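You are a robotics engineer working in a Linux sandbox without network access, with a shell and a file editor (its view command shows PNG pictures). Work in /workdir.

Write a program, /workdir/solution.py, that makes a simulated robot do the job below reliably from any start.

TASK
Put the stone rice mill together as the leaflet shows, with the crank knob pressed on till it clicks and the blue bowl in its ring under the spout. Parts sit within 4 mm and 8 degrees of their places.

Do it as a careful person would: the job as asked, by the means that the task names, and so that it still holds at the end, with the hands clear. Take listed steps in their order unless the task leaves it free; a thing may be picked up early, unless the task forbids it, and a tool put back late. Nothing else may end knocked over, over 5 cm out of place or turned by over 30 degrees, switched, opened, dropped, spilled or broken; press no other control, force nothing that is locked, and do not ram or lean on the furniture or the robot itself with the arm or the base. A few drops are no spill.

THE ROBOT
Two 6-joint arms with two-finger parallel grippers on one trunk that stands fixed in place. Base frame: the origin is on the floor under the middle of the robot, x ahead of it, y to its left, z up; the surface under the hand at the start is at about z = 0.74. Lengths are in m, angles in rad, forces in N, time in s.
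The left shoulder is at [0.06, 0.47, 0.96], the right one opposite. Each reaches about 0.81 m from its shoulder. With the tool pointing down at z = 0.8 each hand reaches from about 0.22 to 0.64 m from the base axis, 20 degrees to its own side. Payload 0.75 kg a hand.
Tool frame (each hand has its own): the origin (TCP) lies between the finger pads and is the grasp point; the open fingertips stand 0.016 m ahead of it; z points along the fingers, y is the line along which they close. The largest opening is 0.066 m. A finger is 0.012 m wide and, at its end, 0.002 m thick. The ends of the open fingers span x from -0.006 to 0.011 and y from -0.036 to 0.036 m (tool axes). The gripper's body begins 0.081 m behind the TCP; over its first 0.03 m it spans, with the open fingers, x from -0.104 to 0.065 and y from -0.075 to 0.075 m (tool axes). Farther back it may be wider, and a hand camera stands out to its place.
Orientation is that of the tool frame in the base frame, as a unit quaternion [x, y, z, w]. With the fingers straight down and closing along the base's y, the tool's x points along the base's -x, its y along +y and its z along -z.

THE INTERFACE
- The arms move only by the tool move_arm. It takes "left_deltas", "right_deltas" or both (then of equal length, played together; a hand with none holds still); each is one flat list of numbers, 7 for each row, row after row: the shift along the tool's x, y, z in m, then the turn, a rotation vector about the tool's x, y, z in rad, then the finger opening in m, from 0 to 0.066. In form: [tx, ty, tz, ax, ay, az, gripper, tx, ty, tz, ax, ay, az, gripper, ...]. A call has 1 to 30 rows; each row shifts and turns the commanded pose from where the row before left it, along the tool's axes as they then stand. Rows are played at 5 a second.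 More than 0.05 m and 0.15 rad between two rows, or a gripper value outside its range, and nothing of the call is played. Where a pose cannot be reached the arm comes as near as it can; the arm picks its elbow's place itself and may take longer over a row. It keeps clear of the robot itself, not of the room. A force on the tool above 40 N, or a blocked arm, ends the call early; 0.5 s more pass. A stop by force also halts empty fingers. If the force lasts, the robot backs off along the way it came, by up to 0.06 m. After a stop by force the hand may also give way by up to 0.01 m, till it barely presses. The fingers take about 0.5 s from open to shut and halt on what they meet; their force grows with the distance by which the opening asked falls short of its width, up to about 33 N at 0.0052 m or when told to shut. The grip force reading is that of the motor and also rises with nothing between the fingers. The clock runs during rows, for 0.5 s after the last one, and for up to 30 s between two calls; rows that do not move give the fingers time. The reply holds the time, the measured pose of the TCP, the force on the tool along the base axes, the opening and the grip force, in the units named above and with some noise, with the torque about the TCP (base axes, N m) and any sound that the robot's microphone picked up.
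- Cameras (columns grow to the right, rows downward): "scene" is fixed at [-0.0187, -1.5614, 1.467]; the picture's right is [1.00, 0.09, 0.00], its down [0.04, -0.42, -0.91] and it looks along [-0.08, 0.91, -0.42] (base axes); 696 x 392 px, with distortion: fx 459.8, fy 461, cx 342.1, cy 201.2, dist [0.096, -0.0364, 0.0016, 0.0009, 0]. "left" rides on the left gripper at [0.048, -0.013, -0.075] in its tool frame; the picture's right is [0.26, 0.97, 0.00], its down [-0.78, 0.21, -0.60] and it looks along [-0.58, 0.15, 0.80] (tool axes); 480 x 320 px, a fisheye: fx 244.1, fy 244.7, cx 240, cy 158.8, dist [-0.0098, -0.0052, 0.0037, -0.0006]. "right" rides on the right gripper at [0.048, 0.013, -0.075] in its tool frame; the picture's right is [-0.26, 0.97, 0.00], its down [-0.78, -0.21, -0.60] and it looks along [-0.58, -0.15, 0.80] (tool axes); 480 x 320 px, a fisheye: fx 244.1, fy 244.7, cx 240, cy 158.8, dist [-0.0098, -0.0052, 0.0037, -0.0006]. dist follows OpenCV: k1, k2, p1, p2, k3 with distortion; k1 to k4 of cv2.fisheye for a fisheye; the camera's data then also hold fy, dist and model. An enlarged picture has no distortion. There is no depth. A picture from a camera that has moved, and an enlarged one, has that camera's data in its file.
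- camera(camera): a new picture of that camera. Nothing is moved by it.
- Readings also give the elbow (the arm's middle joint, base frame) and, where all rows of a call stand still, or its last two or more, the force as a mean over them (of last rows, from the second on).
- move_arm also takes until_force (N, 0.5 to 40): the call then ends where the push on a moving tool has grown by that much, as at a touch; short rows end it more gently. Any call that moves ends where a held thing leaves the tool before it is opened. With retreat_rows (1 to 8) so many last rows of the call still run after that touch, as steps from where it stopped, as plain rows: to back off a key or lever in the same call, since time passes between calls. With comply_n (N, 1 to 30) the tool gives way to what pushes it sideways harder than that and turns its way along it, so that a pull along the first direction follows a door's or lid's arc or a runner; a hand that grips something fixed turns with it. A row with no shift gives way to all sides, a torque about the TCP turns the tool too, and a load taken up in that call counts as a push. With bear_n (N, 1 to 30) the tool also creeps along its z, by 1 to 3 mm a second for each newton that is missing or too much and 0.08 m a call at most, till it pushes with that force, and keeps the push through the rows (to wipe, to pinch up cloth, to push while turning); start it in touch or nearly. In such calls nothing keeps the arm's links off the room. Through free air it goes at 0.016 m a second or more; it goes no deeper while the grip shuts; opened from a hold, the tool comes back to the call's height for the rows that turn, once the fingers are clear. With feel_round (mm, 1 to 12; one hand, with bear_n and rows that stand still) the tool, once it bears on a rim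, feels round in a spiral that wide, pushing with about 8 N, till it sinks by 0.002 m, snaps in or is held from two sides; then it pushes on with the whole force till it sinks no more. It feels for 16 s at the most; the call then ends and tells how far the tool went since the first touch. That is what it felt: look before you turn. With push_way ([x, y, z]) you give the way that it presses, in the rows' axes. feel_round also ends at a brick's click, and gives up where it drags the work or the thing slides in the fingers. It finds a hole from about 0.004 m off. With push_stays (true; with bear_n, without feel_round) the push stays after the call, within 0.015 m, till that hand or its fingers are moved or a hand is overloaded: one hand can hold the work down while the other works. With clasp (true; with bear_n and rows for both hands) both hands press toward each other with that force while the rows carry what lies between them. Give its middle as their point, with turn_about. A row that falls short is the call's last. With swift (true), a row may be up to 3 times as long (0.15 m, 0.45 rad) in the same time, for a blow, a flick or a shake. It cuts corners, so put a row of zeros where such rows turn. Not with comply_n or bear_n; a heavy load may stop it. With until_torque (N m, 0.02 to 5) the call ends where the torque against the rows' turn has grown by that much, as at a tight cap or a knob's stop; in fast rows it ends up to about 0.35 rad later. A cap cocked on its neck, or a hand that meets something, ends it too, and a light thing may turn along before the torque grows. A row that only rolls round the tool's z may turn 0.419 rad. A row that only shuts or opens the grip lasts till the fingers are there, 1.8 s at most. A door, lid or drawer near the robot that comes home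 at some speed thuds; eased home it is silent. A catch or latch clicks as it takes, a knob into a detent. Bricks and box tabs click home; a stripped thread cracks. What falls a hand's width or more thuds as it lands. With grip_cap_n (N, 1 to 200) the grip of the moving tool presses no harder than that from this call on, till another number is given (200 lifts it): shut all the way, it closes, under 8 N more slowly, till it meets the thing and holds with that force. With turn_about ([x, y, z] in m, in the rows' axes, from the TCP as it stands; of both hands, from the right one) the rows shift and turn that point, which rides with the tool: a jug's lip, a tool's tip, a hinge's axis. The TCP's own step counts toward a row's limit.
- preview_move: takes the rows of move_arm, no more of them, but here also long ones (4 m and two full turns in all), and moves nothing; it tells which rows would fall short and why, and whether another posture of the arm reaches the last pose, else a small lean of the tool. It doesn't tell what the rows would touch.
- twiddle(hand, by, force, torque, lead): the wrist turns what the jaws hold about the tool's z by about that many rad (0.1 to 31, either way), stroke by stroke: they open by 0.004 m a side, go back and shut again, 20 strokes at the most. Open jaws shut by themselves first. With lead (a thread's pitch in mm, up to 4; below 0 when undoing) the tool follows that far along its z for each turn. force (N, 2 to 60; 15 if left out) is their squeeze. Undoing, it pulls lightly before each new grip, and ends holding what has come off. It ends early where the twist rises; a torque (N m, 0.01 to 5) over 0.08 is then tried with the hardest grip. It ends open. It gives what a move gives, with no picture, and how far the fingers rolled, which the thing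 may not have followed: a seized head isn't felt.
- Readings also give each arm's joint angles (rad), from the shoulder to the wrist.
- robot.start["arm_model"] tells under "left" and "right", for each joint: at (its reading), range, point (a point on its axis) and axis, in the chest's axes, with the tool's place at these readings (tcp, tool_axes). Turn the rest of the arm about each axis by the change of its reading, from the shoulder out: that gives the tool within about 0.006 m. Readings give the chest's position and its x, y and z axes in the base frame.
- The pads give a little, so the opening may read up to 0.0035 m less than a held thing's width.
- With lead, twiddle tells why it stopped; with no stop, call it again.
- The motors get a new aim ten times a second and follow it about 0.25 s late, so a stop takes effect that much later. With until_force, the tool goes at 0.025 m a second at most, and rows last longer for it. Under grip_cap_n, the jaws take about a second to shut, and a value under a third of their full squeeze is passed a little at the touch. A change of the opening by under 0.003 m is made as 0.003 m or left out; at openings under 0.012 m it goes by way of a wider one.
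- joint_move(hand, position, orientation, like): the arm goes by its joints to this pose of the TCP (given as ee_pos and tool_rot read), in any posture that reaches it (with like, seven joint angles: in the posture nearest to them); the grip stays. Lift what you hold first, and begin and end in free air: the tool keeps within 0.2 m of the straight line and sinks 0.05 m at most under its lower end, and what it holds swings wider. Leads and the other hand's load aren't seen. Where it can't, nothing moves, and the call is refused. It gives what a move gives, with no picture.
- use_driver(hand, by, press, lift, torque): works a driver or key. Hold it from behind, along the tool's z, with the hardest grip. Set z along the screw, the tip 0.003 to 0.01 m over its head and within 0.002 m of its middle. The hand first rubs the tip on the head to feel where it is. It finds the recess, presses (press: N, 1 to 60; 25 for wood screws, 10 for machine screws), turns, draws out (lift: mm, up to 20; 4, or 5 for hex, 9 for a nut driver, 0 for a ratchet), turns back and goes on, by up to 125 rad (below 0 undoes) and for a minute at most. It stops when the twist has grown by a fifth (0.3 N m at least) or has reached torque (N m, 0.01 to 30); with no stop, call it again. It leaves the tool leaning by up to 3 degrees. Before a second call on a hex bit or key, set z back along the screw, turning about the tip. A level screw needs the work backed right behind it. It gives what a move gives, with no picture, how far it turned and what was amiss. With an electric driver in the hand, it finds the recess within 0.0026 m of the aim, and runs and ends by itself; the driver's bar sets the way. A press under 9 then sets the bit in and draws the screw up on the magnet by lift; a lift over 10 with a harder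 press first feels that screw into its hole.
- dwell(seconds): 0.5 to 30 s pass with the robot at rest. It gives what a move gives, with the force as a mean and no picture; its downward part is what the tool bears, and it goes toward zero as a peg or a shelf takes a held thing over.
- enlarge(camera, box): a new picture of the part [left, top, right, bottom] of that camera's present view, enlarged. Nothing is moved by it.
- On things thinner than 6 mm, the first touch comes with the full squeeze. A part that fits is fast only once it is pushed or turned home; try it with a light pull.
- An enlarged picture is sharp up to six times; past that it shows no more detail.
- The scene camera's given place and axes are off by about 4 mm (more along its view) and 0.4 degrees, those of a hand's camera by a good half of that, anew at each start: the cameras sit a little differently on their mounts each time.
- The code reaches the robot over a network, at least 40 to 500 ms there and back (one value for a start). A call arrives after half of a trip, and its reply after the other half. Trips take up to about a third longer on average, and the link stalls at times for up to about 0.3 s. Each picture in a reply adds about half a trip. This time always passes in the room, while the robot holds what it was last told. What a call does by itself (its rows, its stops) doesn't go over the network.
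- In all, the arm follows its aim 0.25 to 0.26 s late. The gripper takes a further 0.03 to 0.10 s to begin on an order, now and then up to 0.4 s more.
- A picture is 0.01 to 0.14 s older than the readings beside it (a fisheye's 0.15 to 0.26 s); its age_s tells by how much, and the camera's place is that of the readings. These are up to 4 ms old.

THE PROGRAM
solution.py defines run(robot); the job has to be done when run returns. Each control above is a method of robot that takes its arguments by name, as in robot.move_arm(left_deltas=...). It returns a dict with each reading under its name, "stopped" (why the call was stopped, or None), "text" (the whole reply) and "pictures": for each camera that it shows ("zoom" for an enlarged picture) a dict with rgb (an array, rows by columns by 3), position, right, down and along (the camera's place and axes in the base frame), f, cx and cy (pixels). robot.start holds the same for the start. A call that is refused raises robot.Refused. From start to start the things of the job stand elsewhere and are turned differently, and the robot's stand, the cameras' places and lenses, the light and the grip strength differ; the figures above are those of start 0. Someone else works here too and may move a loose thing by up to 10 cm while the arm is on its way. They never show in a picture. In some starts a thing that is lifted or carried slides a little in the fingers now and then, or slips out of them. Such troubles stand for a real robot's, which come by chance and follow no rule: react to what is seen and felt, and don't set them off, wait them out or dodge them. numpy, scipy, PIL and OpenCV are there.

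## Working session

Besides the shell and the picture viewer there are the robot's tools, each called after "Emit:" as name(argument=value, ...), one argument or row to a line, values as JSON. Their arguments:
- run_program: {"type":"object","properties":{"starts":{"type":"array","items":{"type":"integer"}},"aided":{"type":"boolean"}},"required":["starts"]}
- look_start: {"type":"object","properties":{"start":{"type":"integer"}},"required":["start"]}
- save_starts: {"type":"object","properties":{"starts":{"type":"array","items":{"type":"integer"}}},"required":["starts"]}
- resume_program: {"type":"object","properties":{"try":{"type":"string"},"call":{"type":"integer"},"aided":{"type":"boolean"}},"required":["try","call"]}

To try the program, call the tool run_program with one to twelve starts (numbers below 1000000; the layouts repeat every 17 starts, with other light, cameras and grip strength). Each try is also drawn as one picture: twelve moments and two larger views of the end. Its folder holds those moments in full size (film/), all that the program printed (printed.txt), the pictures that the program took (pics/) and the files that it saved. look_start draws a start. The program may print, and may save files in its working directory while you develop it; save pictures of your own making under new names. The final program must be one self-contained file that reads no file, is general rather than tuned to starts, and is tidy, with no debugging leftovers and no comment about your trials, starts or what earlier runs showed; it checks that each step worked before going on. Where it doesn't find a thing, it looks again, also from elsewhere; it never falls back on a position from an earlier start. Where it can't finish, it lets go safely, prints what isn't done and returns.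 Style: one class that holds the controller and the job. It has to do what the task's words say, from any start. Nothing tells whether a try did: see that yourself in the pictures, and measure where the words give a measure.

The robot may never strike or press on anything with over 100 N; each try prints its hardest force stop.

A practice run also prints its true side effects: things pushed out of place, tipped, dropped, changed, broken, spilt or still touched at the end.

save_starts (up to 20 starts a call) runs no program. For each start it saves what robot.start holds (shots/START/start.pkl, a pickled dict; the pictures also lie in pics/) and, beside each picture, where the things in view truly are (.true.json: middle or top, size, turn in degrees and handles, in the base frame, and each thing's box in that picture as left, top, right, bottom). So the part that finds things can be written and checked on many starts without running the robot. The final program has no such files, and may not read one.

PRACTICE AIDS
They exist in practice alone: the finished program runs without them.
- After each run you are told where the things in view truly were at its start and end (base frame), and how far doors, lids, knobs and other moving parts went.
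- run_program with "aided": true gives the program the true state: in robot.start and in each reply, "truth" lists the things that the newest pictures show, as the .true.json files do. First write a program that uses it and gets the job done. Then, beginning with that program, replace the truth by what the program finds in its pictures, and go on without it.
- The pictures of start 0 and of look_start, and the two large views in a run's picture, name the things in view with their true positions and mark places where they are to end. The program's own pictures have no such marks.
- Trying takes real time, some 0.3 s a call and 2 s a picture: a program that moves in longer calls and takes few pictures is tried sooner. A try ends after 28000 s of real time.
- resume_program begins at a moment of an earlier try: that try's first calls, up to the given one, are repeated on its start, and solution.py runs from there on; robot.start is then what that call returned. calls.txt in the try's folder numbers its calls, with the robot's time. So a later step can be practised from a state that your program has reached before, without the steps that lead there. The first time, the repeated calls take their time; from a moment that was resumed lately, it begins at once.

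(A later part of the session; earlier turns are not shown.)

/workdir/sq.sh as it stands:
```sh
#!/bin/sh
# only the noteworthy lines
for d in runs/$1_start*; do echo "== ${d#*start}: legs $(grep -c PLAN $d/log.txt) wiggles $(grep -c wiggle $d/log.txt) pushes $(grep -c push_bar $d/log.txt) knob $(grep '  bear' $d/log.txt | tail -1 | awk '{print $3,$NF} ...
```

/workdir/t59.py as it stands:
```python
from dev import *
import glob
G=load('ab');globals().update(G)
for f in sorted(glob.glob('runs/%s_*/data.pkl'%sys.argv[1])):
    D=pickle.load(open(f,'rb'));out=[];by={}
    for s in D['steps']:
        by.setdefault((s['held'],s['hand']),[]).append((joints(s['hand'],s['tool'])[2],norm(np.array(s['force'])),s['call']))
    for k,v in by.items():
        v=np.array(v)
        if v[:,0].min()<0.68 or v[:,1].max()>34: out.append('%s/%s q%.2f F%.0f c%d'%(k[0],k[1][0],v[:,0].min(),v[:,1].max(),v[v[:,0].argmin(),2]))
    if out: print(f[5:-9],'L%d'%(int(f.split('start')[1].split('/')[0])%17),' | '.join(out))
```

Emit:
run_program(
  starts=[258,259,260,262,263,265,266,267,269,270,271,272],
)

```text
start 258: the program ran to its end; ended at 1152 s after 923 calls; force stops 0; side effects: none; picture: runs/063_start258/film.png
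truly, at the start (base frame, m): mill base middle [0.534, -0.09, 0.808], turned -92.0 degrees; pivot peg middle [0.491, -0.275, 0.775], turned -26.0 degrees; bronze bush middle [0.401, -0.401, 0.761], turned -110.0 degrees; top stone middle [0.499, 0.164, 0.782], turned -11.0 degrees; crank pin middle [0.429, -0.294, 0.797], turned -77.0 degrees; crank grip middle [0.351, 0.154, 0.779], turned 26.0 degrees; rice hopper middle [0.578, -0.344, 0.785], turned -124.0 degrees; small blue bowl middle [0.343, -0.172, 0.773], turned -121.0 degrees; crank knob middle [0.332, 0.227, 0.762], turned -29.0 degrees; mill board middle [0.495, -0.061, 0.753], turned -92.0 degrees
truly, at the end (base frame, m): mill base middle [0.535, -0.089, 0.808], turned -92.0 degrees; bronze bush middle [0.539, -0.031, 0.873], turned 47.0 degrees; top stone middle [0.54, -0.013, 0.894], turned 89.0 degrees; crank pin middle [0.541, 0.052, 0.949], turned -37.0 degrees; crank grip middle [0.542, 0.052, 0.956], turned -100.0 degrees; rice hopper middle [0.502, -0.03, 0.921], turned -96.0 degrees; small blue bowl middle [0.531, -0.2, 0.785], turned -121.0 degrees; crank knob middle [0.541, 0.052, 0.996], turned -153.0 degrees

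start 259: the program ran to its end; ended at 976 s after 820 calls; force stops 0; side effects: none; picture: runs/063_start259/film.png
truly, at the start (base frame, m): mill base middle [0.492, 0.074, 0.808], turned -91.0 degrees; pivot peg middle [0.366, -0.223, 0.775], turned 30.0 degrees; bronze bush middle [0.299, -0.254, 0.761], turned 115.0 degrees; top stone middle [0.546, 0.342, 0.782], turned -83.0 degrees; crank pin middle [0.376, -0.279, 0.797], turned 21.0 degrees; crank grip middle [0.322, 0.176, 0.779], turned 125.0 degrees; rice hopper middle [0.659, -0.24, 0.761], turned 86.0 degrees; small blue bowl middle [0.323, -0.001, 0.773], turned 96.0 degrees; crank knob middle [0.303, 0.113, 0.762], turned -76.0 degrees; mill board middle [0.452, 0.103, 0.753], turned -91.0 degrees
truly, at the end (base frame, m): mill base middle [0.492, 0.074, 0.808], turned -91.0 degrees; pivot peg middle [0.493, 0.132, 0.863], turned 55.0 degrees; bronze bush middle [0.494, 0.132, 0.873], turned 158.0 degrees; top stone middle [0.494, 0.15, 0.894], turned 90.0 degrees; crank pin middle [0.494, 0.216, 0.949], turned 77.0 degrees; crank grip middle [0.494, 0.216, 0.956], turned 141.0 degrees; rice hopper middle [0.455, 0.133, 0.921], turned 158.0 degrees; small blue bowl middle [0.489, -0.038, 0.785], turned 89.0 degrees; crank knob middle [0.494, 0.216, 0.996], turned -47.0 degrees; purple puto pack middle [0.446, -0.585, 0.762], turned 3.0 degrees

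start 260: the program ran to its end; ended at 971 s after 816 calls; force stops 0; side effects: none; picture: runs/063_start260/film.png
truly, at the start (base frame, m): mill base middle [0.54, -0.031, 0.808], turned -89.0 degrees; pivot peg middle [0.374, -0.383, 0.775], turned 169.0 degrees; bronze bush middle [0.444, -0.448, 0.753], turned 0.0 degrees; top stone middle [0.587, 0.281, 0.782], turned -32.0 degrees; crank pin middle [0.429, -0.24, 0.797], turned 19.0 degrees; crank grip middle [0.355, 0.255, 0.779], turned 15.0 degrees; rice hopper middle [0.56, -0.368, 0.785], turned 117.0 degrees; small blue bowl middle [0.339, -0.065, 0.773], turned 115.0 degrees; crank knob middle [0.327, 0.128, 0.762], turned -54.0 degrees; mill board middle [0.5, -0.004, 0.753], turned -89.0 degrees
truly, at the end (base frame, m): mill base middle [0.541, -0.031, 0.808], turned -89.0 degrees; pivot peg middle [0.54, 0.026, 0.864], turned -55.0 degrees; bronze bush middle [0.541, 0.026, 0.873], turned -124.0 degrees; top stone middle [0.541, 0.043, 0.894], turned 91.0 degrees; crank pin middle [0.54, 0.108, 0.949], turned 63.0 degrees; crank grip middle [0.541, 0.108, 0.956], turned 119.0 degrees; rice hopper middle [0.503, 0.024, 0.921], turned -101.0 degrees; small blue bowl middle [0.543, -0.143, 0.785], turned 94.0 degrees; crank knob middle [0.54, 0.108, 0.996], turned -80.0 degrees

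start 262: the program ran to its end; ended at 1099 s after 911 calls; force stops 0; side effects: none; picture: runs/063_start262/film.png
truly, at the start (base frame, m): mill base middle [0.586, 0.006, 0.808], turned -93.0 degrees; pivot peg middle [0.389, -0.24, 0.775], turned -138.0 degrees; bronze bush middle [0.588, -0.386, 0.761], turned -54.0 degrees; top stone middle [0.638, 0.265, 0.782], turned 167.0 degrees; crank pin middle [0.422, -0.387, 0.785], turned 12.0 degrees; crank grip middle [0.46, 0.185, 0.779], turned 20.0 degrees; rice hopper middle [0.663, -0.26, 0.785], turned -167.0 degrees; small blue bowl middle [0.393, -0.101, 0.773], turned 146.0 degrees; crank knob middle [0.472, 0.358, 0.762], turned -93.0 degrees; mill board middle [0.548, 0.036, 0.753], turned -93.0 degrees
truly, at the end (base frame, m): mill base middle [0.587, 0.006, 0.808], turned -93.0 degrees; pivot peg middle [0.59, 0.063, 0.863], turned -82.0 degrees; top stone middle [0.592, 0.081, 0.894], turned 88.0 degrees; crank pin middle [0.594, 0.146, 0.949], turned 113.0 degrees; crank grip middle [0.595, 0.146, 0.956], turned 107.0 degrees; rice hopper middle [0.552, 0.064, 0.921], turned -125.0 degrees; small blue bowl middle [0.581, -0.106, 0.785], turned 102.0 degrees; crank knob middle [0.594, 0.146, 0.996], turned 8.0 degrees

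start 263: the program ran to its end; ended at 1080 s after 786 calls; force stops 0; side effects: none; picture: runs/063_start263/film.png
truly, at the start (base frame, m): mill base middle [0.541, -0.149, 0.808], turned -90.0 degrees; pivot peg middle [0.544, -0.527, 0.775], turned -76.0 degrees; bronze bush middle [0.511, -0.342, 0.761], turned 60.0 degrees; top stone middle [0.503, 0.164, 0.782], turned 101.0 degrees; crank pin middle [0.331, -0.367, 0.797], turned 113.0 degrees; crank grip middle [0.354, -0.029, 0.779], turned -155.0 degrees; rice hopper middle [0.645, -0.484, 0.785], turned 20.0 degrees; small blue bowl middle [0.326, -0.27, 0.773], turned 89.0 degrees; crank knob middle [0.35, 0.22, 0.762], turned -59.0 degrees; mill board middle [0.501, -0.122, 0.753], turned -90.0 degrees
truly, at the end (base frame, m): mill base middle [0.542, -0.149, 0.808], turned -90.0 degrees; pivot peg middle [0.543, -0.091, 0.863], turned -56.0 degrees; bronze bush middle [0.543, -0.091, 0.873], turned 20.0 degrees; top stone middle [0.543, -0.073, 0.894], turned 91.0 degrees; crank pin middle [0.542, -0.008, 0.949], turned -126.0 degrees; crank grip middle [0.542, -0.008, 0.956], turned -95.0 degrees; rice hopper middle [0.505, -0.091, 0.921], turned 65.0 degrees; small blue bowl middle [0.542, -0.261, 0.785], turned 107.0 degrees; crank knob middle [0.542, -0.008, 0.996], turned -172.0 degrees

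start 265: the program ran to its end; ended at 998 s after 739 calls; force stops 0; side effects: none; picture: runs/063_start265/film.png
truly, at the start (base frame, m): mill base middle [0.491, -0.099, 0.808], turned -90.0 degrees; pivot peg middle [0.492, -0.459, 0.775], turned -36.0 degrees; bronze bush middle [0.402, -0.388, 0.761], turned 126.0 degrees; top stone middle [0.497, 0.211, 0.782], turned 45.0 degrees; crank pin middle [0.453, -0.391, 0.797], turned -86.0 degrees; crank grip middle [0.295, 0.057, 0.779], turned 0.0 degrees; rice hopper middle [0.663, -0.427, 0.761], turned -92.0 degrees; small blue bowl middle [0.309, -0.217, 0.773], turned -177.0 degrees; crank knob middle [0.284, 0.227, 0.762], turned -82.0 degrees; mill board middle [0.451, -0.072, 0.753], turned -90.0 degrees
truly, at the end (base frame, m): mill base middle [0.492, -0.101, 0.808], turned -90.0 degrees; pivot peg middle [0.491, -0.043, 0.863], turned 11.0 degrees; bronze bush middle [0.491, -0.043, 0.873], turned -165.0 degrees; top stone middle [0.49, -0.026, 0.894], turned 89.0 degrees; crank pin middle [0.491, 0.04, 0.949], turned -173.0 degrees; crank grip middle [0.492, 0.04, 0.956], turned -104.0 degrees; rice hopper middle [0.451, -0.042, 0.921], turned -50.0 degrees; small blue bowl middle [0.491, -0.211, 0.785], turned -179.0 degrees; crank knob middle [0.491, 0.04, 0.996], turned 38.0 degrees

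start 266: the program ran to its end; ended at 917 s after 789 calls; force stops 0; side effects: none; picture: runs/063_start266/film.png
truly, at the start (base frame, m): mill base middle [0.492, -0.187, 0.808], turned -88.0 degrees; pivot peg middle [0.244, -0.352, 0.748], turned -76.0 degrees; bronze bush middle [0.493, -0.471, 0.761], turned 15.0 degrees; top stone middle [0.483, 0.109, 0.782], turned -70.0 degrees; crank pin middle [0.395, -0.49, 0.797], turned -46.0 degrees; crank grip middle [0.318, 0.107, 0.779], turned 85.0 degrees; rice hopper middle [0.658, -0.275, 0.773], turned -97.0 degrees; small blue bowl middle [0.475, -0.569, 0.773], turned -4.0 degrees; crank knob middle [0.286, 0.24, 0.762], turned 22.0 degrees; mill board middle [0.452, -0.16, 0.753], turned -88.0 degrees
truly, at the end (base frame, m): mill base middle [0.492, -0.187, 0.808], turned -88.0 degrees; pivot peg middle [0.491, -0.129, 0.863], turned 154.0 degrees; bronze bush middle [0.491, -0.129, 0.873], turned 45.0 degrees; top stone middle [0.492, -0.112, 0.894], turned 92.0 degrees; crank pin middle [0.49, -0.047, 0.949], turned -126.0 degrees; crank grip middle [0.49, -0.046, 0.956], turned 72.0 degrees; rice hopper middle [0.454, -0.13, 0.921], turned -66.0 degrees; small blue bowl middle [0.497, -0.298, 0.785], turned 46.0 degrees; crank knob middle [0.49, -0.047, 0.996], turned 112.0 degrees; mill board middle [0.452, -0.16, 0.753], turned -88.0 degrees

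start 267: the program ran to its end; ended at 1016 s after 826 calls; force stops 0; side effects: none; picture: runs/063_start267/film.png
truly, at the start (base frame, m): mill base middle [0.544, -0.107, 0.808], turned -90.0 degrees; pivot peg middle [0.521, -0.371, 0.775], turned 101.0 degrees; bronze bush middle [0.394, -0.113, 0.761], turned 50.0 degrees; top stone middle [0.579, 0.213, 0.782], turned -34.0 degrees; crank pin middle [0.327, -0.363, 0.797], turned 124.0 degrees; crank grip middle [0.424, 0.116, 0.779], turned 86.0 degrees; rice hopper middle [0.677, -0.342, 0.785], turned 106.0 degrees; small blue bowl middle [0.353, -0.25, 0.773], turned 126.0 degrees; crank knob middle [0.437, 0.241, 0.762], turned 150.0 degrees; mill board middle [0.504, -0.079, 0.753], turned -90.0 degrees
truly, at the end (base frame, m): mill base middle [0.545, -0.107, 0.808], turned -90.0 degrees; bronze bush middle [0.546, -0.049, 0.873], turned -104.0 degrees; top stone middle [0.547, -0.032, 0.894], turned 91.0 degrees; crank pin middle [0.546, 0.034, 0.949], turned 168.0 degrees; crank grip middle [0.547, 0.033, 0.956], turned 176.0 degrees; rice hopper middle [0.509, -0.05, 0.921], turned 136.0 degrees; small blue bowl middle [0.544, -0.219, 0.785], turned 149.0 degrees; crank knob middle [0.546, 0.034, 0.996], turned 30.0 degrees

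start 269: the program ran to its end; ended at 1369 s after 838 calls; force stops 0; side effects: none; picture: runs/063_start269/film.png
truly, at the start (base frame, m): mill base middle [0.591, 0.001, 0.808], turned -90.0 degrees; pivot peg middle [0.395, -0.364, 0.775], turned -23.0 degrees; bronze bush middle [0.391, -0.126, 0.761], turned 107.0 degrees; top stone middle [0.612, 0.316, 0.782], turned -75.0 degrees; crank pin middle [0.568, -0.23, 0.797], turned 180.0 degrees; crank grip middle [0.488, 0.213, 0.779], turned 42.0 degrees; rice hopper middle [0.729, -0.29, 0.785], turned -84.0 degrees; small blue bowl middle [0.393, -0.022, 0.773], turned 131.0 degrees; crank knob middle [0.46, 0.341, 0.762], turned 100.0 degrees; mill board middle [0.551, 0.028, 0.753], turned -90.0 degrees
truly, at the end (base frame, m): mill base middle [0.592, 0.001, 0.808], turned -90.0 degrees; pivot peg middle [0.592, 0.058, 0.863], turned 34.0 degrees; bronze bush middle [0.593, 0.058, 0.873], turned 108.0 degrees; top stone middle [0.594, 0.075, 0.894], turned 90.0 degrees; crank grip middle [0.593, 0.139, 0.956], turned 132.0 degrees; rice hopper middle [0.555, 0.057, 0.921], turned -40.0 degrees; small blue bowl middle [0.591, -0.111, 0.785], turned 90.0 degrees; crank knob middle [0.593, 0.14, 0.996], turned -34.0 degrees

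start 270: the program ran to its end; ended at 1112 s after 815 calls; force stops 0; side effects: none; picture: runs/063_start270/film.png
truly, at the start (base frame, m): mill base middle [0.496, 0.222, 0.808], turned -89.0 degrees; pivot peg middle [0.294, -0.199, 0.748], turned -179.0 degrees; bronze bush middle [0.354, -0.058, 0.761], turned 178.0 degrees; top stone middle [0.538, 0.52, 0.782], turned -128.0 degrees; crank pin middle [0.295, 0.072, 0.797], turned 132.0 degrees; crank grip middle [0.391, 0.505, 0.779], turned 57.0 degrees; rice hopper middle [0.578, 0.006, 0.785], turned 31.0 degrees; small blue bowl middle [0.325, 0.195, 0.773], turned 67.0 degrees; crank knob middle [0.236, 0.298, 0.75], turned -32.0 degrees; mill board middle [0.456, 0.248, 0.753], turned -89.0 degrees
truly, at the end (base frame, m): mill base middle [0.496, 0.222, 0.808], turned -89.0 degrees; bronze bush middle [0.493, 0.279, 0.873], turned -113.0 degrees; top stone middle [0.492, 0.297, 0.894], turned 90.0 degrees; crank pin middle [0.491, 0.362, 0.949], turned 179.0 degrees; crank grip middle [0.491, 0.362, 0.956], turned 45.0 degrees; rice hopper middle [0.454, 0.279, 0.921], turned 47.0 degrees; small blue bowl middle [0.499, 0.11, 0.785], turned 78.0 degrees; crank knob middle [0.491, 0.362, 0.996], turned -162.0 degrees; purple puto pack middle [0.446, -0.485, 0.762], turned 3.0 degrees; mill board middle [0.456, 0.248, 0.753], turned -89.0 degrees

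start 271: the program ran to its end; ended at 1157 s after 741 calls; force stops 0; side effects: none; picture: runs/063_start271/film.png
truly, at the start (base frame, m): mill base middle [0.546, -0.073, 0.808], turned -89.0 degrees; pivot peg middle [0.538, -0.348, 0.775], turned 172.0 degrees; bronze bush middle [0.492, -0.304, 0.761], turned -12.0 degrees; top stone middle [0.566, 0.245, 0.782], turned -28.0 degrees; crank pin middle [0.366, -0.412, 0.797], turned -8.0 degrees; crank grip middle [0.417, 0.216, 0.779], turned 101.0 degrees; rice hopper middle [0.715, -0.294, 0.773], turned 26.0 degrees; small blue bowl middle [0.371, -0.274, 0.773], turned 16.0 degrees; crank knob middle [0.403, 0.332, 0.762], turned 54.0 degrees; mill board middle [0.506, -0.046, 0.753], turned -89.0 degrees
truly, at the end (base frame, m): mill base middle [0.547, -0.073, 0.808], turned -89.0 degrees; top stone middle [0.547, 0.001, 0.894], turned 92.0 degrees; crank pin middle [0.545, 0.066, 0.949], turned 35.0 degrees; crank grip middle [0.545, 0.065, 0.956], turned -136.0 degrees; rice hopper middle [0.509, -0.018, 0.921], turned 59.0 degrees; small blue bowl middle [0.549, -0.185, 0.785], turned 33.0 degrees; crank knob middle [0.545, 0.066, 0.996], turned 144.0 degrees

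start 272: the program ran to its end; ended at 969 s after 776 calls; force stops 0; side effects: none; picture: runs/063_start272/film.png
truly, at the start (base frame, m): mill base middle [0.482, -0.097, 0.808], turned -89.0 degrees; pivot peg middle [0.476, -0.524, 0.748], turned -7.0 degrees; bronze bush middle [0.401, -0.327, 0.761], turned -45.0 degrees; top stone middle [0.43, 0.173, 0.782], turned 87.0 degrees; crank pin middle [0.274, -0.318, 0.797], turned 160.0 degrees; crank grip middle [0.323, 0.091, 0.779], turned -126.0 degrees; rice hopper middle [0.516, -0.376, 0.785], turned 49.0 degrees; small blue bowl middle [0.304, -0.102, 0.773], turned -178.0 degrees; crank knob middle [0.311, 0.319, 0.762], turned 133.0 degrees; mill board middle [0.441, -0.071, 0.753], turned -89.0 degrees
truly, at the end (base frame, m): mill base middle [0.482, -0.097, 0.808], turned -89.0 degrees; pivot peg middle [0.482, -0.04, 0.863], turned 13.0 degrees; bronze bush middle [0.482, -0.04, 0.873], turned -11.0 degrees; top stone middle [0.482, -0.023, 0.894], turned 92.0 degrees; crank pin middle [0.48, 0.043, 0.949], turned -114.0 degrees; crank grip middle [0.481, 0.042, 0.956], turned 113.0 degrees; rice hopper middle [0.444, -0.041, 0.921], turned 81.0 degrees; small blue bowl middle [0.485, -0.208, 0.785], turned 175.0 degrees; crank knob middle [0.48, 0.043, 0.996], turned 15.0 degrees
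```

```bash
cd /workdir; ./sq.sh 063 | cut -c1-170; export OMP_NUM_THREADS=1; python3 t59.py 063
```

```text
== 258: legs 10 wiggles 4 pushes 6 knob -9 True pokes 0 bowl [ 0.2  0.1 -0.2] True
PRINT Trouble: the right hand met something on its way.
== 259: legs 12 wiggles 4 pushes 0 knob -8 True pokes 0 bowl [-0.3  0.3 -0.5] True
== 260: legs 11 wiggles 5 pushes 1 knob -9 True pokes 1 bowl [ 2.3 -0.4 -0.5] True
  SEEK knob [0.32 0.13 0.76]
== 262: legs 13 wiggles 5 pushes 2 knob -8 True pokes 1 bowl [ 0.6  0.5 -0.3] True
  SEEK bush [ 0.61 -0.4   0.75]
  SEEK bush [ 0.59 -0.38  0.76]
== 263: legs 10 wiggles 2 pushes 3 knob -9 True pokes 0 bowl [0.8 0.2 0. ] True
== 265: legs 9 wiggles 6 pushes 3 knob -7 True pokes 0 bowl [ 0.   1.6 -0.1] True
== 266: legs 12 wiggles 0 pushes 0 knob -8 True pokes 0 bowl [ 1.4  1.2 -0.2] True
  SEEK peg [ 0.31 -0.35  0.76]
== 267: legs 10 wiggles 3 pushes 3 knob -8 True pokes 0 bowl [-0.   0.  -0.3] True
  SEEK bowl [ 0.36 -0.25  0.77]
== 269: legs 11 wiggles 6 pushes 3 knob -9 True pokes 0 bowl [-1.1  0.7  0. ] True
== 270: legs 12 wiggles 0 pushes 1 knob -4 True pokes 0 bowl [0.1 0.2 0.2] True
  SEEK peg [ 0.38 -0.12  0.76]
== 271: legs 10 wiggles 1 pushes 1 knob -10 True pokes 0 bowl [-0.9  0.4 -0.2] True
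== 272: legs 9 wiggles 8 pushes 3 knob -9 True pokes 0 bowl [-0.4  1.5 -0.1] True
  SEEK bush [ 0.4  -0.33  0.76]
063_start259 L4 hopper/r q0.68 F16 c699
063_start262 L7 None/l q0.47 F34 c427
063_start263 L8 None/r q0.59 F33 c407 | stone/r q0.66 F35 c288
063_start265 L10 None/l q0.38 F31 c303 | stone/l q0.58 F38 c220
063_start269 L14 None/l q0.67 F27 c502 | hopper/r q0.59 F28 c715
```

```bash
cd /workdir; ls; ls src; wc -l src/*.py; ls runs | tail -15; ls resume.txt 2>/dev/null
```

```text
base_ctl.py
boards.pkl
chk.py
dev.py
e1.py
ed.py
exp1.py
exp10.py
exp11.py
exp12.py
exp13.py
exp14.py
exp2.py
exp3.py
exp4.py
exp5.py
exp6.py
exp7.py
exp8.py
exp9.py
final_053.py
fv.py
geo.py
hooks.py
kin0.py
labels.pkl
log.txt
mk.sh
mont.py
pics
runs
shapefit.py
shots
show_truth.py
sm.sh
solution.py
sq.sh
src
src_c10a
src_c11a
src_c12a
src_c3
src_c5a
src_c6a
src_c7a
src_c8a
src_c9a
st.py
start0
state_248.pkl
steps.py
t1.py
t10.py
t11.py
t12.py
t13.py
t14.py
t15.py
t16.py
t17.py
t18.py
t19.py
t2.py
t20.py
t21.py
t22.py
t23.py
t24.py
t25.py
t26.py
t27.py
t28.py
t29.py
t3.py
t30.py
t31.py
t32.py
t33.py
t34.py
t35.py
t36.py
t37.py
t4.py
t40.py
t41.py
t42.py
t43.py
t44.py
t45.py
t46.py
t47.py
t48.py
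t49.py
t5.py
t50.py
t51.pkl
t51.py
t52.py
t53.pkl
t53.py
t54.py
t55.py
t56.py
t57.py
t58.py
t59.py
t6.py
t60.py
t61.py
t62.py
t63.py
t64.py
t65.py
t66.py
t7.py
t8.py
t9.py
top.py
truth_dev.py
vis0.py
a_geometry.py
b_shapes.py
c_vision.py
d_finding.py
e_planning.py
f_job.py
   166 src/a_geometry.py
   233 src/b_shapes.py
   142 src/c_vision.py
   199 src/d_finding.py
   279 src/e_planning.py
   905 src/f_job.py
  1924 total
062_start5074
062_start5087
062_start5092
063_start258
063_start259
063_start260
063_start262
063_start263
063_start265
063_start266
063_start267
063_start269
063_start270
063_start271
063_start272
```

```bash
cd /workdir; sed -n 1,460p src/f_job.py
```

```text
# ----------------------------------------------------------------- the job

SURE, PLAUSIBLE, FAINT = 0.42, 0.2, 0.12  # scores of a part that has been sighted
SAG = 5 * MM  # how far a hand hangs below its aim
BENT_ELBOW = 0.68  # with a straighter elbow the joints' friction reads as a large force on the tool
STRAIGHT_ELBOW = 0.42  # the arm reaches no farther
SHOULDER_DRAG = 0.06  # how much more a rising shoulder trails its aim, in rad for each metre of reach


class MillAssembler:
    """Controls both arms and does the job. A step that does not work out raises RuntimeError."""

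    def __init__(self, robot):
        self.robot = robot
        self.troubles = (RuntimeError, ValueError, robot.Refused)  # a fit with no solution raises ValueError
        self.readings = dict(robot.start)
        self.lens = {hand: robot.start['pictures'][hand] for hand in HANDS}
        self.mount, self.bias = {}, dict.fromkeys(HANDS, 0.0)
        for hand in HANDS:  # the cameras' places are the reference; the tools' readings lie a little off it
            read, camera = self.read_pose(hand), self.told_pose(self.lens[hand])
            self.mount[hand] = shift(MOUNT[hand]) @ turn(rotation_vector(inverse(read) @ camera))
            self.bias[hand] = apply(read, MOUNT[hand]) - origin(camera)
        self.aim = {hand: self.read_pose(hand) for hand in HANDS}
        self.opening = dict.fromkeys(HANDS, WIDE_OPEN)
        self.load = dict.fromkeys(HANDS, 0.0)  # upward force that each hand is to bring up
        self.lead = dict.fromkeys(HANDS, 0.0)  # how far the joints' aims lie ahead for that
        self.errors = {hand: np.zeros(12) for hand in HANDS}  # six of the joints, six of the camera's mount
        self.white = {hand: np.ones(3) for hand in HANDS}
        self.table = Record(shape=[block((150, 1000), (-1000, 1000), (-40, 0))], pose=shift(0.74 * Z))
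        self.mill = Record(shape=MILL, pose=None, round=False, seated=True)
        self.board = Record(shape=BOARD_WITH_MARGIN, pose=None)
        self.leaflet = Record(shape=LEAFLET, pose=None)
        self.parts = {part.name: part for part in leaflet_parts()}
        self.held = {hand: None for hand in HANDS}
        self.clicked = False

    # ---- readings

    def read_pose(self, hand):
        rotation = Rotation.from_quat(self.readings[hand + '_tool_rot']).as_rotvec()
        return shift(np.array(self.readings[hand + '_ee_pos']) - self.bias[hand]) @ turn(rotation)

    @staticmethod
    def told_pose(picture):
        axes = Rotation.from_matrix(np.c_[picture['right'], picture['down'], picture['along']])
        return shift(picture['position']) @ turn(axes.as_rotvec())

    def corrected(self, hand, T):
        """The true tool pose for one as read."""
        return forward(hand, joints(hand, T) + self.errors[hand][:6])

    def tool(self, hand):
        return self.corrected(hand, self.read_pose(hand))

    def camera_on(self, hand, tool):
        return tool @ self.mount[hand] @ twist(self.errors[hand][6:], np.zeros(3))

    def width(self, hand):
        return self.readings[hand + '_gripper_width']

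    # ---- moving

    def play(self, hand, poses, boost=0.0):
        """Sends the hand through the true poses, one row each; the boost raises the shoulder's aim."""
        q = joints(hand, np.array(poses))
        leads = self.load[hand] * jacobian(hand, q)[..., 5] / STIFFNESS
        leads[:, 1] -= boost
        aims, self.lead[hand] = forward(hand, q + leads - self.errors[hand][:6]), leads[-1]
        for first in range(0, len(aims), 30):
            rows = []
            for aim in aims[first:first + 30]:
                step = inverse(self.aim[hand]) @ aim
                motion = np.r_[origin(step), rotation_vector(step)]
                motion = (motion / max(1, norm(motion[:3]) / 0.049, norm(motion[3:]) / 0.148)).round(6)
                self.aim[hand] = self.aim[hand] @ shift(motion[:3]) @ turn(motion[3:])
                rows += [*motion.tolist(), self.opening[hand]]
            self.readings.update(self.robot.move_arm(**{hand + '_deltas': rows}))
            self.clicked |= bool(re.search(r'heard.*(click|snap)', self.readings['text'], re.IGNORECASE))
            if self.readings['stopped']:
                self.handle_stop(hand)
            if norm(origin(self.aim[hand]) - origin(self.read_pose(hand))) > 0.12:
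                here = joints(hand, shift(2 * SAG * Z) @ self.read_pose(hand))
                self.pin_aim(hand, forward(hand, np.clip(here, JOINT_LOW, JOINT_HIGH)))
                raise RuntimeError(f'the {hand} arm fell short of its way')

    def handle_stop(self, hand):
        """Takes up the aim that a stop has left. A load drags the hand off that aim, so it is then set anew."""
        reason, lead = self.readings['stopped'], self.lead[hand]
        self.aim[hand], self.lead[hand] = self.read_pose(hand), 0.0
        if self.load[hand] > 0:
            self.pin_aim(hand, forward(hand, joints(hand, self.aim[hand]) + lead), lead)
        raise RuntimeError(f'the {hand} arm was stopped: {reason}')

    def pin_aim(self, hand, aim, lead=0.0):
        """Gives the robot the hand's aim outright, so that it is again the one that is reckoned with here."""
        try:
            self.readings.update(self.robot.joint_move(
                hand=hand, position=origin(aim).tolist(), like=self.readings[hand + '_joint angles'],
                orientation=Rotation.from_matrix(aim[:3, :3]).as_quat().tolist()))
        except self.robot.Refused:
            return
        self.aim[hand], self.lead[hand] = (self.read_pose(hand), 0.0) if self.readings['stopped'] else (aim, lead)

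    def aimed(self, hand):
        return forward(hand, joints(hand, self.aim[hand]) + self.errors[hand][:6] - self.lead[hand])

    def follow(self, hand, path, speed):
        """Goes along a dense path at up to speed metres a row, easing in and out."""
        path = np.concatenate([[self.aimed(hand)], path])
        steps = inverse(path[:-1]) @ path[1:]
        effort = np.maximum(norm(origin(steps)) / speed, norm(rotation_vector(steps)) / min(4 * speed, 0.12))
        marks = np.r_[0, np.cumsum(effort + 1e-9)]
        count = int(marks[-1] + 1.5) + 1
        pace = np.minimum(np.minimum(np.arange(1, count + 1), np.arange(count, 0, -1)) / 2.5, 1)
        places = np.interp(np.cumsum(pace) / pace.sum() * marks[-1], marks, np.arange(len(path)))
        index = np.minimum(places.astype(int), len(steps) - 1)
        shares = (places - index)[:, None]
        poses = path[index] @ shift(shares * origin(steps[index])) @ turn(shares * rotation_vector(steps[index]))
        q = joints(hand, np.r_[path[:1], poses])
        rising = (np.diff(q[:, 1]) < 0) * (not self.load[hand])
        boost = rising * SHOULDER_DRAG * norm((origin(arm_frames(hand, q[1:])[1]) - SHOULDER[hand])[:, :2])
        self.play(hand, [*poses, path[-1]], (np.r_[0, boost] + np.r_[boost, boost[-1]]) / 2)

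    def things(self, *without):
        """Everything on the table whose place is known."""
        bodies = [self.table, Record(shape=STAND, pose=np.eye(4)), self.mill, self.board, self.leaflet, *self.parts.values()]
        skipped = [*without, *self.held.values()]
        return [body for body in bodies if body.pose is not None and not any(body is s for s in skipped)]

    def obstacles(self, hand):
        return self.things() + arm_bodies(other(hand), self.tool(other(hand)), self.width(other(hand)))

    def try_travel(self, hand, goal):
        """Takes the hand to the pose along a clear way; tells whether there was one."""
        part, opening = self.held[hand], max(self.width(hand), self.opening[hand])
        path = route(hand, self.tool(hand), goal, opening, self.obstacles(hand), part)
        if path is not None:
            self.follow(hand, shift(SAG * Z) @ path, 0.04 if not part else 0.008 if part.weight else 0.03)
        return path is not None

    def travel(self, hand, goal):
        if not self.try_travel(hand, goal):
            raise RuntimeError(f'the {hand} arm has no clear way')

    def foot(self, hand):
        """The point that the hand is steered by, in the tool's frame: the held part's foot, or the tool's origin."""
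        return origin(self.held[hand].in_hand) if self.held[hand] else np.zeros(3)

    def miss(self, hand, goal):
        """The motion about the foot that is left until the tool is at the goal."""
        return gap(self.tool(hand) @ shift(self.foot(hand)), goal @ shift(self.foot(hand)))

    def steer(self, hand, goal, advance, gain=0.7, way=-Z):
        """One small step along the way that also makes up for the error across it; gives the distance left.

        Near the goal the wrist takes over the corrections from the shoulder, whose friction swallows small ones.
        """
        part, error = self.held[hand], self.miss(hand, goal)
        left = error[3:] @ way
        error[3:] -= left * way
        rates = jacobian(hand, joints(hand, self.tool(hand)), self.foot(hand)).T
        ahead = np.linalg.solve(rates, np.r_[0, 0, 0, advance * way])
        bearable = np.array([0.5 * DEG, 0.5 * DEG, (5 if part and part.round else 1) * DEG, 0.1 * MM, 0.1 * MM, 0.1 * MM])
        easy = np.array([0.03, 0.004 + max(left, 0), 0.03, 0.05, 0.05, 0.05]) if way[2] else np.ones(6)
        least = [-1, -ahead[1] if part and part.weight else -1, -1, -1, -1, -1]
        step = lsq_linear(np.r_[rates / bearable[:, None], np.diag(1 / easy)], np.r_[gain * error / bearable, np.zeros(6)],
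                          (least, 1), 'bvls').x
        self.play(hand, [forward(hand, joints(hand, self.aimed(hand)) + ahead + step)])
        return self.miss(hand, goal)[3:] @ way

    def lag(self, hand):
        return origin(self.aimed(hand)) - origin(self.tool(hand)) - SAG * Z

    def approach(self, hand, goal, way=-Z):
        """Comes to the pose in ever shorter steps, which keeps the joints sliding and the hand on its line."""
        left = self.miss(hand, goal)[3:] @ way
        while left > 0.7 * MM:
            left = self.steer(hand, goal, np.clip((left - 5 * MM) / 2, 1.5 * MM, 9 * MM), way=way)
            if self.lag(hand) @ way > (40 if self.load[hand] else 13) * MM:
                raise RuntimeError(f'the {hand} hand met something on its way')

    def press(self, hand, goal, push, gain=0.0):
        """Goes on down until the tool has fallen behind its aim by the push; gives its height over the goal."""
        left, behind = -self.miss(hand, goal)[5], 0.0
        while behind < push and left > -6 * MM:
            step, pulling = np.clip(left / 6, 2 * MM, 4 * MM), self.lag(hand)[2] > 2 * SAG
            before, left = left, self.steer(hand, goal, step, gain)
            behind = 0.0 if pulling else max(0.0, behind + 0.8 * step - (before - left))
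        return left

    def wiggle(self, hand, radius):
        """Circles the aim sideways, which frees a part that sticks; a stretched arm does it from the wrist."""
        aim, angles = self.aimed(hand), np.arange(1, 17) * np.pi / 3
        radii = radius * np.minimum(np.minimum(np.arange(1, 17), np.arange(15, -1, -1)) / 4, 1)
        offsets, wrist = np.c_[radii * np.cos(angles), radii * np.sin(angles), 0 * radii], apply(aim, -HAND_LENGTH * Z)
        swings = twist(np.c_[np.cross(Z, offsets) / (apply(aim, self.foot(hand)) - wrist)[2], 0 * offsets], wrist)
        self.play(hand, (swings if joints(hand, aim)[2] < BENT_ELBOW + 0.15 else shift(offsets)) @ aim)

    def bear_down(self, hand, slip):
        """Presses down, harder and harder, until a click is heard or the hand slips down that far.

        The hand is kept from drifting sideways, which would cock the part.
        """
        aim, start = self.aimed(hand), origin(self.tool(hand))
        try:
            for force in np.minimum(np.arange(2, 24), 18):
                drift = origin(self.tool(hand)) - start
                if self.clicked or drift[2] < -slip:
                    break
                aim, self.load[hand] = shift(drift * [-1, -1, 0]) @ aim, -force
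                self.play(hand, [aim])
        except RuntimeError as trouble:
            print(f'While pressing: {trouble}.')
            aim = self.aimed(hand)
        self.load[hand] = 0.0
        self.play(hand, [shift((origin(self.tool(hand)) - origin(aim)) * [1, 1, 0]) @ aim] * 2)

    def rise(self, hand, height):
        """Goes up by at least the height, or as far as the mill leaves room over the held part."""
        start, part = self.aimed(hand), self.held[hand]
        if part:
            points = apply(self.tool(hand) @ part.in_hand, part.skin)
            top = points[points[:, 2] > points[:, 2].max() - 5 * MM]
            height = min(height, hit(self.mill, top, Z + 0 * top).min() - 4 * SAG)
        top = self.tool(hand)[2, 3] + height
        if part and part.weight:
            path = straight(start, raised(hand, start, top + 3 * SAG))
            return self.follow(hand, hoisted(hand, np.r_[[start], path]), 0.006)
        self.follow(hand, straight(start, raised(hand, start, top + 2 * SAG)), 0.012)
        start, short = self.aimed(hand), top - self.tool(hand)[2, 3]
        if short > SAG:
            self.follow(hand, straight(start, raised(hand, start, start[2, 3] + short)), 0.012)

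    def set_fingers(self, hand, opening):
        self.opening[hand] = opening
        self.play(hand, [self.aimed(hand)])

    def park(self, hand):
        """Draws the arm back to its own side."""
        side = np.sign(SHOULDER[hand][1])
        goal = shift([0.31, 0.42 * side, 1.08]) @ spin(Z, -0.2 * side) @ spin(Y, np.pi)
        if norm(origin(self.tool(hand)) - origin(goal)) > 0.03:
            self.travel(hand, goal)
            self.pin_aim(hand, self.aim[hand])
        self.clear_view(hand)

    def clear_view(self, hand):
        """Opens empty fingers, which are otherwise in the camera's way."""
        if self.opening[hand] < WIDE_OPEN and not self.held[hand]:
            self.set_fingers(hand, WIDE_OPEN)

    # ---- looking

    def look(self, hand, point, size):
        """An enlarged picture around the point, about size metres across there."""
        lens = self.lens[hand]
        local = apply(inverse(self.camera_on(hand, self.tool(hand))), point)
        middle = np.array([lens['cx'], lens['cy']]) + lens['f'] * angle_between(local, Z) * unit(local[:2])
        half = np.clip(lens['f'] * np.arctan(size / 2 / norm(local)), 36, 155)
        middle = np.clip(middle, half, np.array(lens['rgb'].shape[1::-1]) - half)
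        box = np.r_[middle - half, middle + half].round().astype(int).tolist()
        picture = self.robot.enlarge(camera=hand, box=box)['pictures']['zoom']
        read = self.told_pose(picture) @ inverse(self.mount[hand])
        tool = self.corrected(hand, read)
        fingers = Record(shape=finger(1, self.width(hand)) + finger(-1, self.width(hand)), pose=tool)
        return Record(hand=hand, read=read, tool=tool, pose=self.camera_on(hand, tool), directions={}, colours=None,
                      focal=np.array([picture['f'], picture.get('fy', picture['f'])]),
                      centre=np.array([picture['cx'], picture['cy']]), white=self.white[hand],
                      image=cv2.GaussianBlur(picture['rgb'].astype(np.float32) + 12, (0, 0), 0.7),
                      blockers=[fingers, *arm_bodies(other(hand), self.tool(other(hand)), self.width(other(hand)))])

    def go_to_see(self, hand, target, options):
        """Moves to the first viewpoint that is within reach and clear; tells whether there was one."""
        poses = viewpoints(hand, target, np.array(options, float) * [1, DEG, DEG, DEG])
        poses = poses[(strain(hand, poses) < 2) & (joints(hand, poses)[:, 2] > BENT_ELBOW)]
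        poses = poses[clearance(hand, poses, WIDE_OPEN, self.obstacles(hand)) > 0.025]
        eyes = origin(self.camera_on(hand, poses))
        screens = arm_bodies(other(hand), self.tool(other(hand)), self.width(other(hand)))
        poses = poses[np.min([hit(body, eyes, target - eyes) for body in screens], axis=0) > 0.9]
        arrived = any(self.try_travel(hand, T) for T in poses[:3])
        if arrived:
            self.clear_view(hand)
        return arrived

    # ---- calibrating

    def find_mill(self, hand):
        """Looks for the mill base all over the table, from one place after another."""
        height = self.table.pose[2, 3] + 12 * MM
        for y, bearing in ((0.05, 0), (-0.15, 15), (0.25, -15), (-0.3, -15), (0.4, 15)):
            target = np.array([0.52, y, 0.86])
            if self.go_to_see(hand, target, [(d, bearing, e, 0) for e in (55, 45, 35, 25) for d in (0.38, 0.44, 0.5)]):
                mill = spot_mill(self.look(hand, target, 0.7), height)
                if mill:
                    self.mill.pose = shift([*origin(mill.pose)[:2], height]) @ spin(Z, heading(mill.pose[:3, 0]))
                    return
        raise RuntimeError('the mill base was not found')

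    def calibrate(self):
        """Learns the errors of the joints and camera mounts from views of the mill base."""
        sightings, self.errors = [], {hand: np.zeros(12) for hand in HANDS}
        self.park('right')
        self.find_mill('left')
        for hand in HANDS:
            self.park(other(hand))
            stations = [(0, 50, 0), (35, 40, 35), (30, 65, -35), (-10, 30, -40), (-35, 45, 30), (-30, 65, -30),
                        (0, 28, 0), (0, 68, 40), (15, 50, 0), (-15, 55, 10), (20, 32, -15), (-20, 35, 15)]
            count = 0
            for i, (bearing, elevation, roll) in enumerate(stations):
                target = apply(self.mill.pose, [0.02, 0, 0.1])
                options = [(d, bearing * k, elevation * k + 35 * (1 - k), roll)
                           for k in (1, 0.75, 0.5, 0.25) for d in (0.26, 0.3, 0.34, 0.38, 0.42, 0.46)[2 * (i % 2):]]
                if count < 8 and self.go_to_see(hand, target, options):
                    view = self.look(hand, target, 0.36)
                    mill = sight_mill(view, self.mill.pose, 0.04 if count > 1 else 0.16)
                    if mill:
                        sightings.append((view, inverse(view.pose) @ mill.pose))
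                        self.solve_errors(sightings)
                        count += 1
            if count < 5:
                raise RuntimeError(f'the {hand} arm could not be calibrated')
            self.white[hand] = np.median([bed_colour(*s) for s in sightings if s[0].hand == hand], axis=0)
        self.table.pose = shift((self.mill.pose[2, 3] - 12 * MM) * Z)

    def solve_errors(self, sightings):
        """Sets the arms' errors and the mill's place to what explains the sightings best."""
        expected = np.r_[[3 * DEG] * 6, [0.3 * DEG] * 3, 2 * MM, 2 * MM, 4 * MM]
        height = self.table.pose[2, 3] + 12 * MM
        by_hand = {hand: [(view.read, seen) for view, seen in sightings if view.hand == hand] for hand in HANDS}

        def misfit(x):
            self.errors = {'left': x[:12], 'right': x[12:24]}
            self.mill.pose = shift(x[24:27]) @ spin(Z, x[27])
            terms = [x[:12] / expected, x[12:24] / expected, [(x[26] - height) / (2 * MM)]]
            for hand, pairs in by_hand.items():
                if pairs:
                    read, seen = np.swapaxes(pairs, 0, 1)
                    error = inverse(self.mill.pose) @ self.camera_on(hand, self.corrected(hand, read)) @ seen
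                    terms += [rotation_vector(error).ravel() / (0.25 * DEG),
                              (apply(error, 0.1 * Z) - 0.1 * Z).ravel() / (0.6 * MM)]
            return np.concatenate(terms)

        guess = np.r_[self.errors['left'], self.errors['right'], origin(self.mill.pose), heading(self.mill.pose[:3, 0])]
        misfit(least_squares(misfit, guess, loss='soft_l1', x_scale=0.01, max_nfev=25).x)

    # ---- finding

    def visit(self, hand, target):
        """Takes a hand's camera to where it has a wide view of the target."""
        self.park(other(hand))
        return self.go_to_see(hand, target, [(d, 0, e, 0) for distances in ((0.36, 0.42), (0.5, 0.58))
                                             for e in (65, 55, 45, 35) for d in distances])

    def find_board(self):
        """Finds the board from views of both its ends; the leaflet stands behind it."""
        views = []
        for hand in HANDS[::-1]:
            for x, y in ((0.58, 0.36), (0.38, 0.33)):
                target = np.array([x, self.mill.pose[1, 3] + y * np.sign(SHOULDER[hand][1]), self.mill.pose[2, 3]])
                if self.visit(hand, target):
                    views.append(self.look(hand, target, 0.55))
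        self.board.pose = self.leaflet.pose = spot_board(views, self.mill).pose

    def levels(self):
        """Heights of the top faces on which a part may rest."""
        return self.mill.pose[2, 3] + np.array([-12, 0, 11, 98, 112, 150]) * MM

    def likely_spots(self, view, part, thorough):
        """Where the view shows the part's colour; if thorough, also at the fringes of larger things of that colour."""
        known, spots = [body for body in self.parts.values() if body.score > SURE] + [self.mill], []
        for scale, most in ((0.55, 3), (0.2, 9))[:1 + thorough]:
            for spot in colour_spots(view, part, known, self.mill.pose[2, 3] + 0.015, scale):
                near_board = abs(apply(inverse(self.board.pose), spot)[:2] - [0, 0.04]) < [0.56 + 0.1 * thorough, 0.28]
                if near_board.all() and len(spots) < most and all(norm(spot - s) > 0.6 * part.radius for s in spots):
                    spots.append(spot)
        return spots

    def scan(self, hand, target, size, thorough):
        """Looks around the target for the parts that are not well known, and closely at each likely spot."""
        if all(part.score > SURE for part in self.parts.values()):
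            return
        wide = self.look(hand, target, size)
        for part in sorted(self.parts.values(), key=lambda part: -part.radius):
            for point in self.likely_spots(wide, part, thorough) if part.score <= SURE else []:
                view = self.look(hand, point, 3 * part.radius + 0.03)
                rivals = [rival for rival in self.parts.values() if rival is part or rival.score <= SURE
                          and rival.colours == part.colours]
                others = self.things(*rivals, self.leaflet if thorough else None)
                best = max((identify(rival, view, point, others, self.levels()) for rival in rivals),
                           key=lambda body: body.score)
                if best.score > max(PLAUSIBLE, self.parts[best.name].score):
                    self.parts[best.name].pose, self.parts[best.name].score = best.pose, best.score
                if part.score > SURE:
                    break

    def survey(self):
        """Looks from one place after another until all loose parts are found."""
        stations = [(hand, x, y * np.sign(SHOULDER[hand][1]))
                    for places in (((-0.08, 0.28), (0.1, 0.3), (-0.12, 0.06)), ((-0.14, 0.42), (0.1, 0.46), (0.14, 0.1)),
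                                   ((-0.2, 0.2), (0.0, 0.15), (-0.1, -0.15), (0.2, 0.3), (0.05, -0.3)))
                    for hand in HANDS for x, y in places]
        for number, (hand, x, y) in enumerate(stations):
            if all(part.score > (SURE if number < 12 else PLAUSIBLE) for part in self.parts.values()):
                break
            target = origin(self.board.pose) + [x, y, 0]
            if self.visit(hand, target):
                self.scan(hand, target, 0.5, thorough=number >= 6)
        for part in self.parts.values():
            if part.score <= PLAUSIBLE:
                raise RuntimeError(f'the {part.name} was not found')
            part.score = 1.0

    def refresh(self, hand, part):
        """Takes a close look at a resting part; tells whether it was seen."""
        point, others = middle_of(part), self.things(part, self.leaflet)
        view = self.look(hand, point, 2.4 * part.radius + 0.04)
        body = settled(part, view, others, 10 * MM)
        if body.score < SURE:  # it may rest in another way
            rival = identify(part, view, point, others, self.levels())
            body = rival if rival.score > 1.7 * body.score else body
        if body.score > PLAUSIBLE:
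            part.pose = body.pose
        return body.score > PLAUSIBLE

    def seek(self, part):
        """Searches for a part that is lost, first around its last known place."""
        point, parent, part.score = middle_of(part), self.parent(part), 0.0
        at_seat = parent.seated and norm(origin(part.pose) - apply(parent.pose, part.mouth)) < 0.04 + part.depth
        near, far = sorted(HANDS, key=lambda hand: norm(SHOULDER[hand] - point))
        point[2] = point[2] if at_seat else self.mill.pose[2, 3]
        for hand, aside in ((near, 0 * X), (far, 0 * X), (near, Y), (near, -Y), (near, -X), (near, X)):
            if part.score <= SURE and self.visit(hand, point + 0.12 * aside):
                if at_seat and not aside.any():
                    self.confirm(part, [hand])
                self.scan(hand, point + 0.12 * aside, 0.4, thorough=True)
        self.survey()

    def review(self):
        """Makes sure, from where the arms are parked, that the loose parts are still where they were."""
        for hand in HANDS:
            self.park(hand)
        for part in self.parts.values():
            if part.pose is not None and not part.seated and not (part.score and self.seems_in_place(part)):
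                self.seek(part)
        self.survey()

    def seems_in_place(self, part):
        """False if the nearer hand's camera has a good view of the part's place and does not see it there."""
        point, others, body = middle_of(part), self.things(part), changed(part)
        hand = 'left' if point[1] > -0.03 else 'right'
        if self.faces(hand, point):
            view = self.look(hand, point, 3 * part.radius + 0.05)
            if share_in_view(part, view, others) > 0.7:
                settle(body, [view], others, 8 * MM)
        return body.score > FAINT

    def faces(self, hand, point):
        """Whether the point lies well within the view of the hand's camera."""
```

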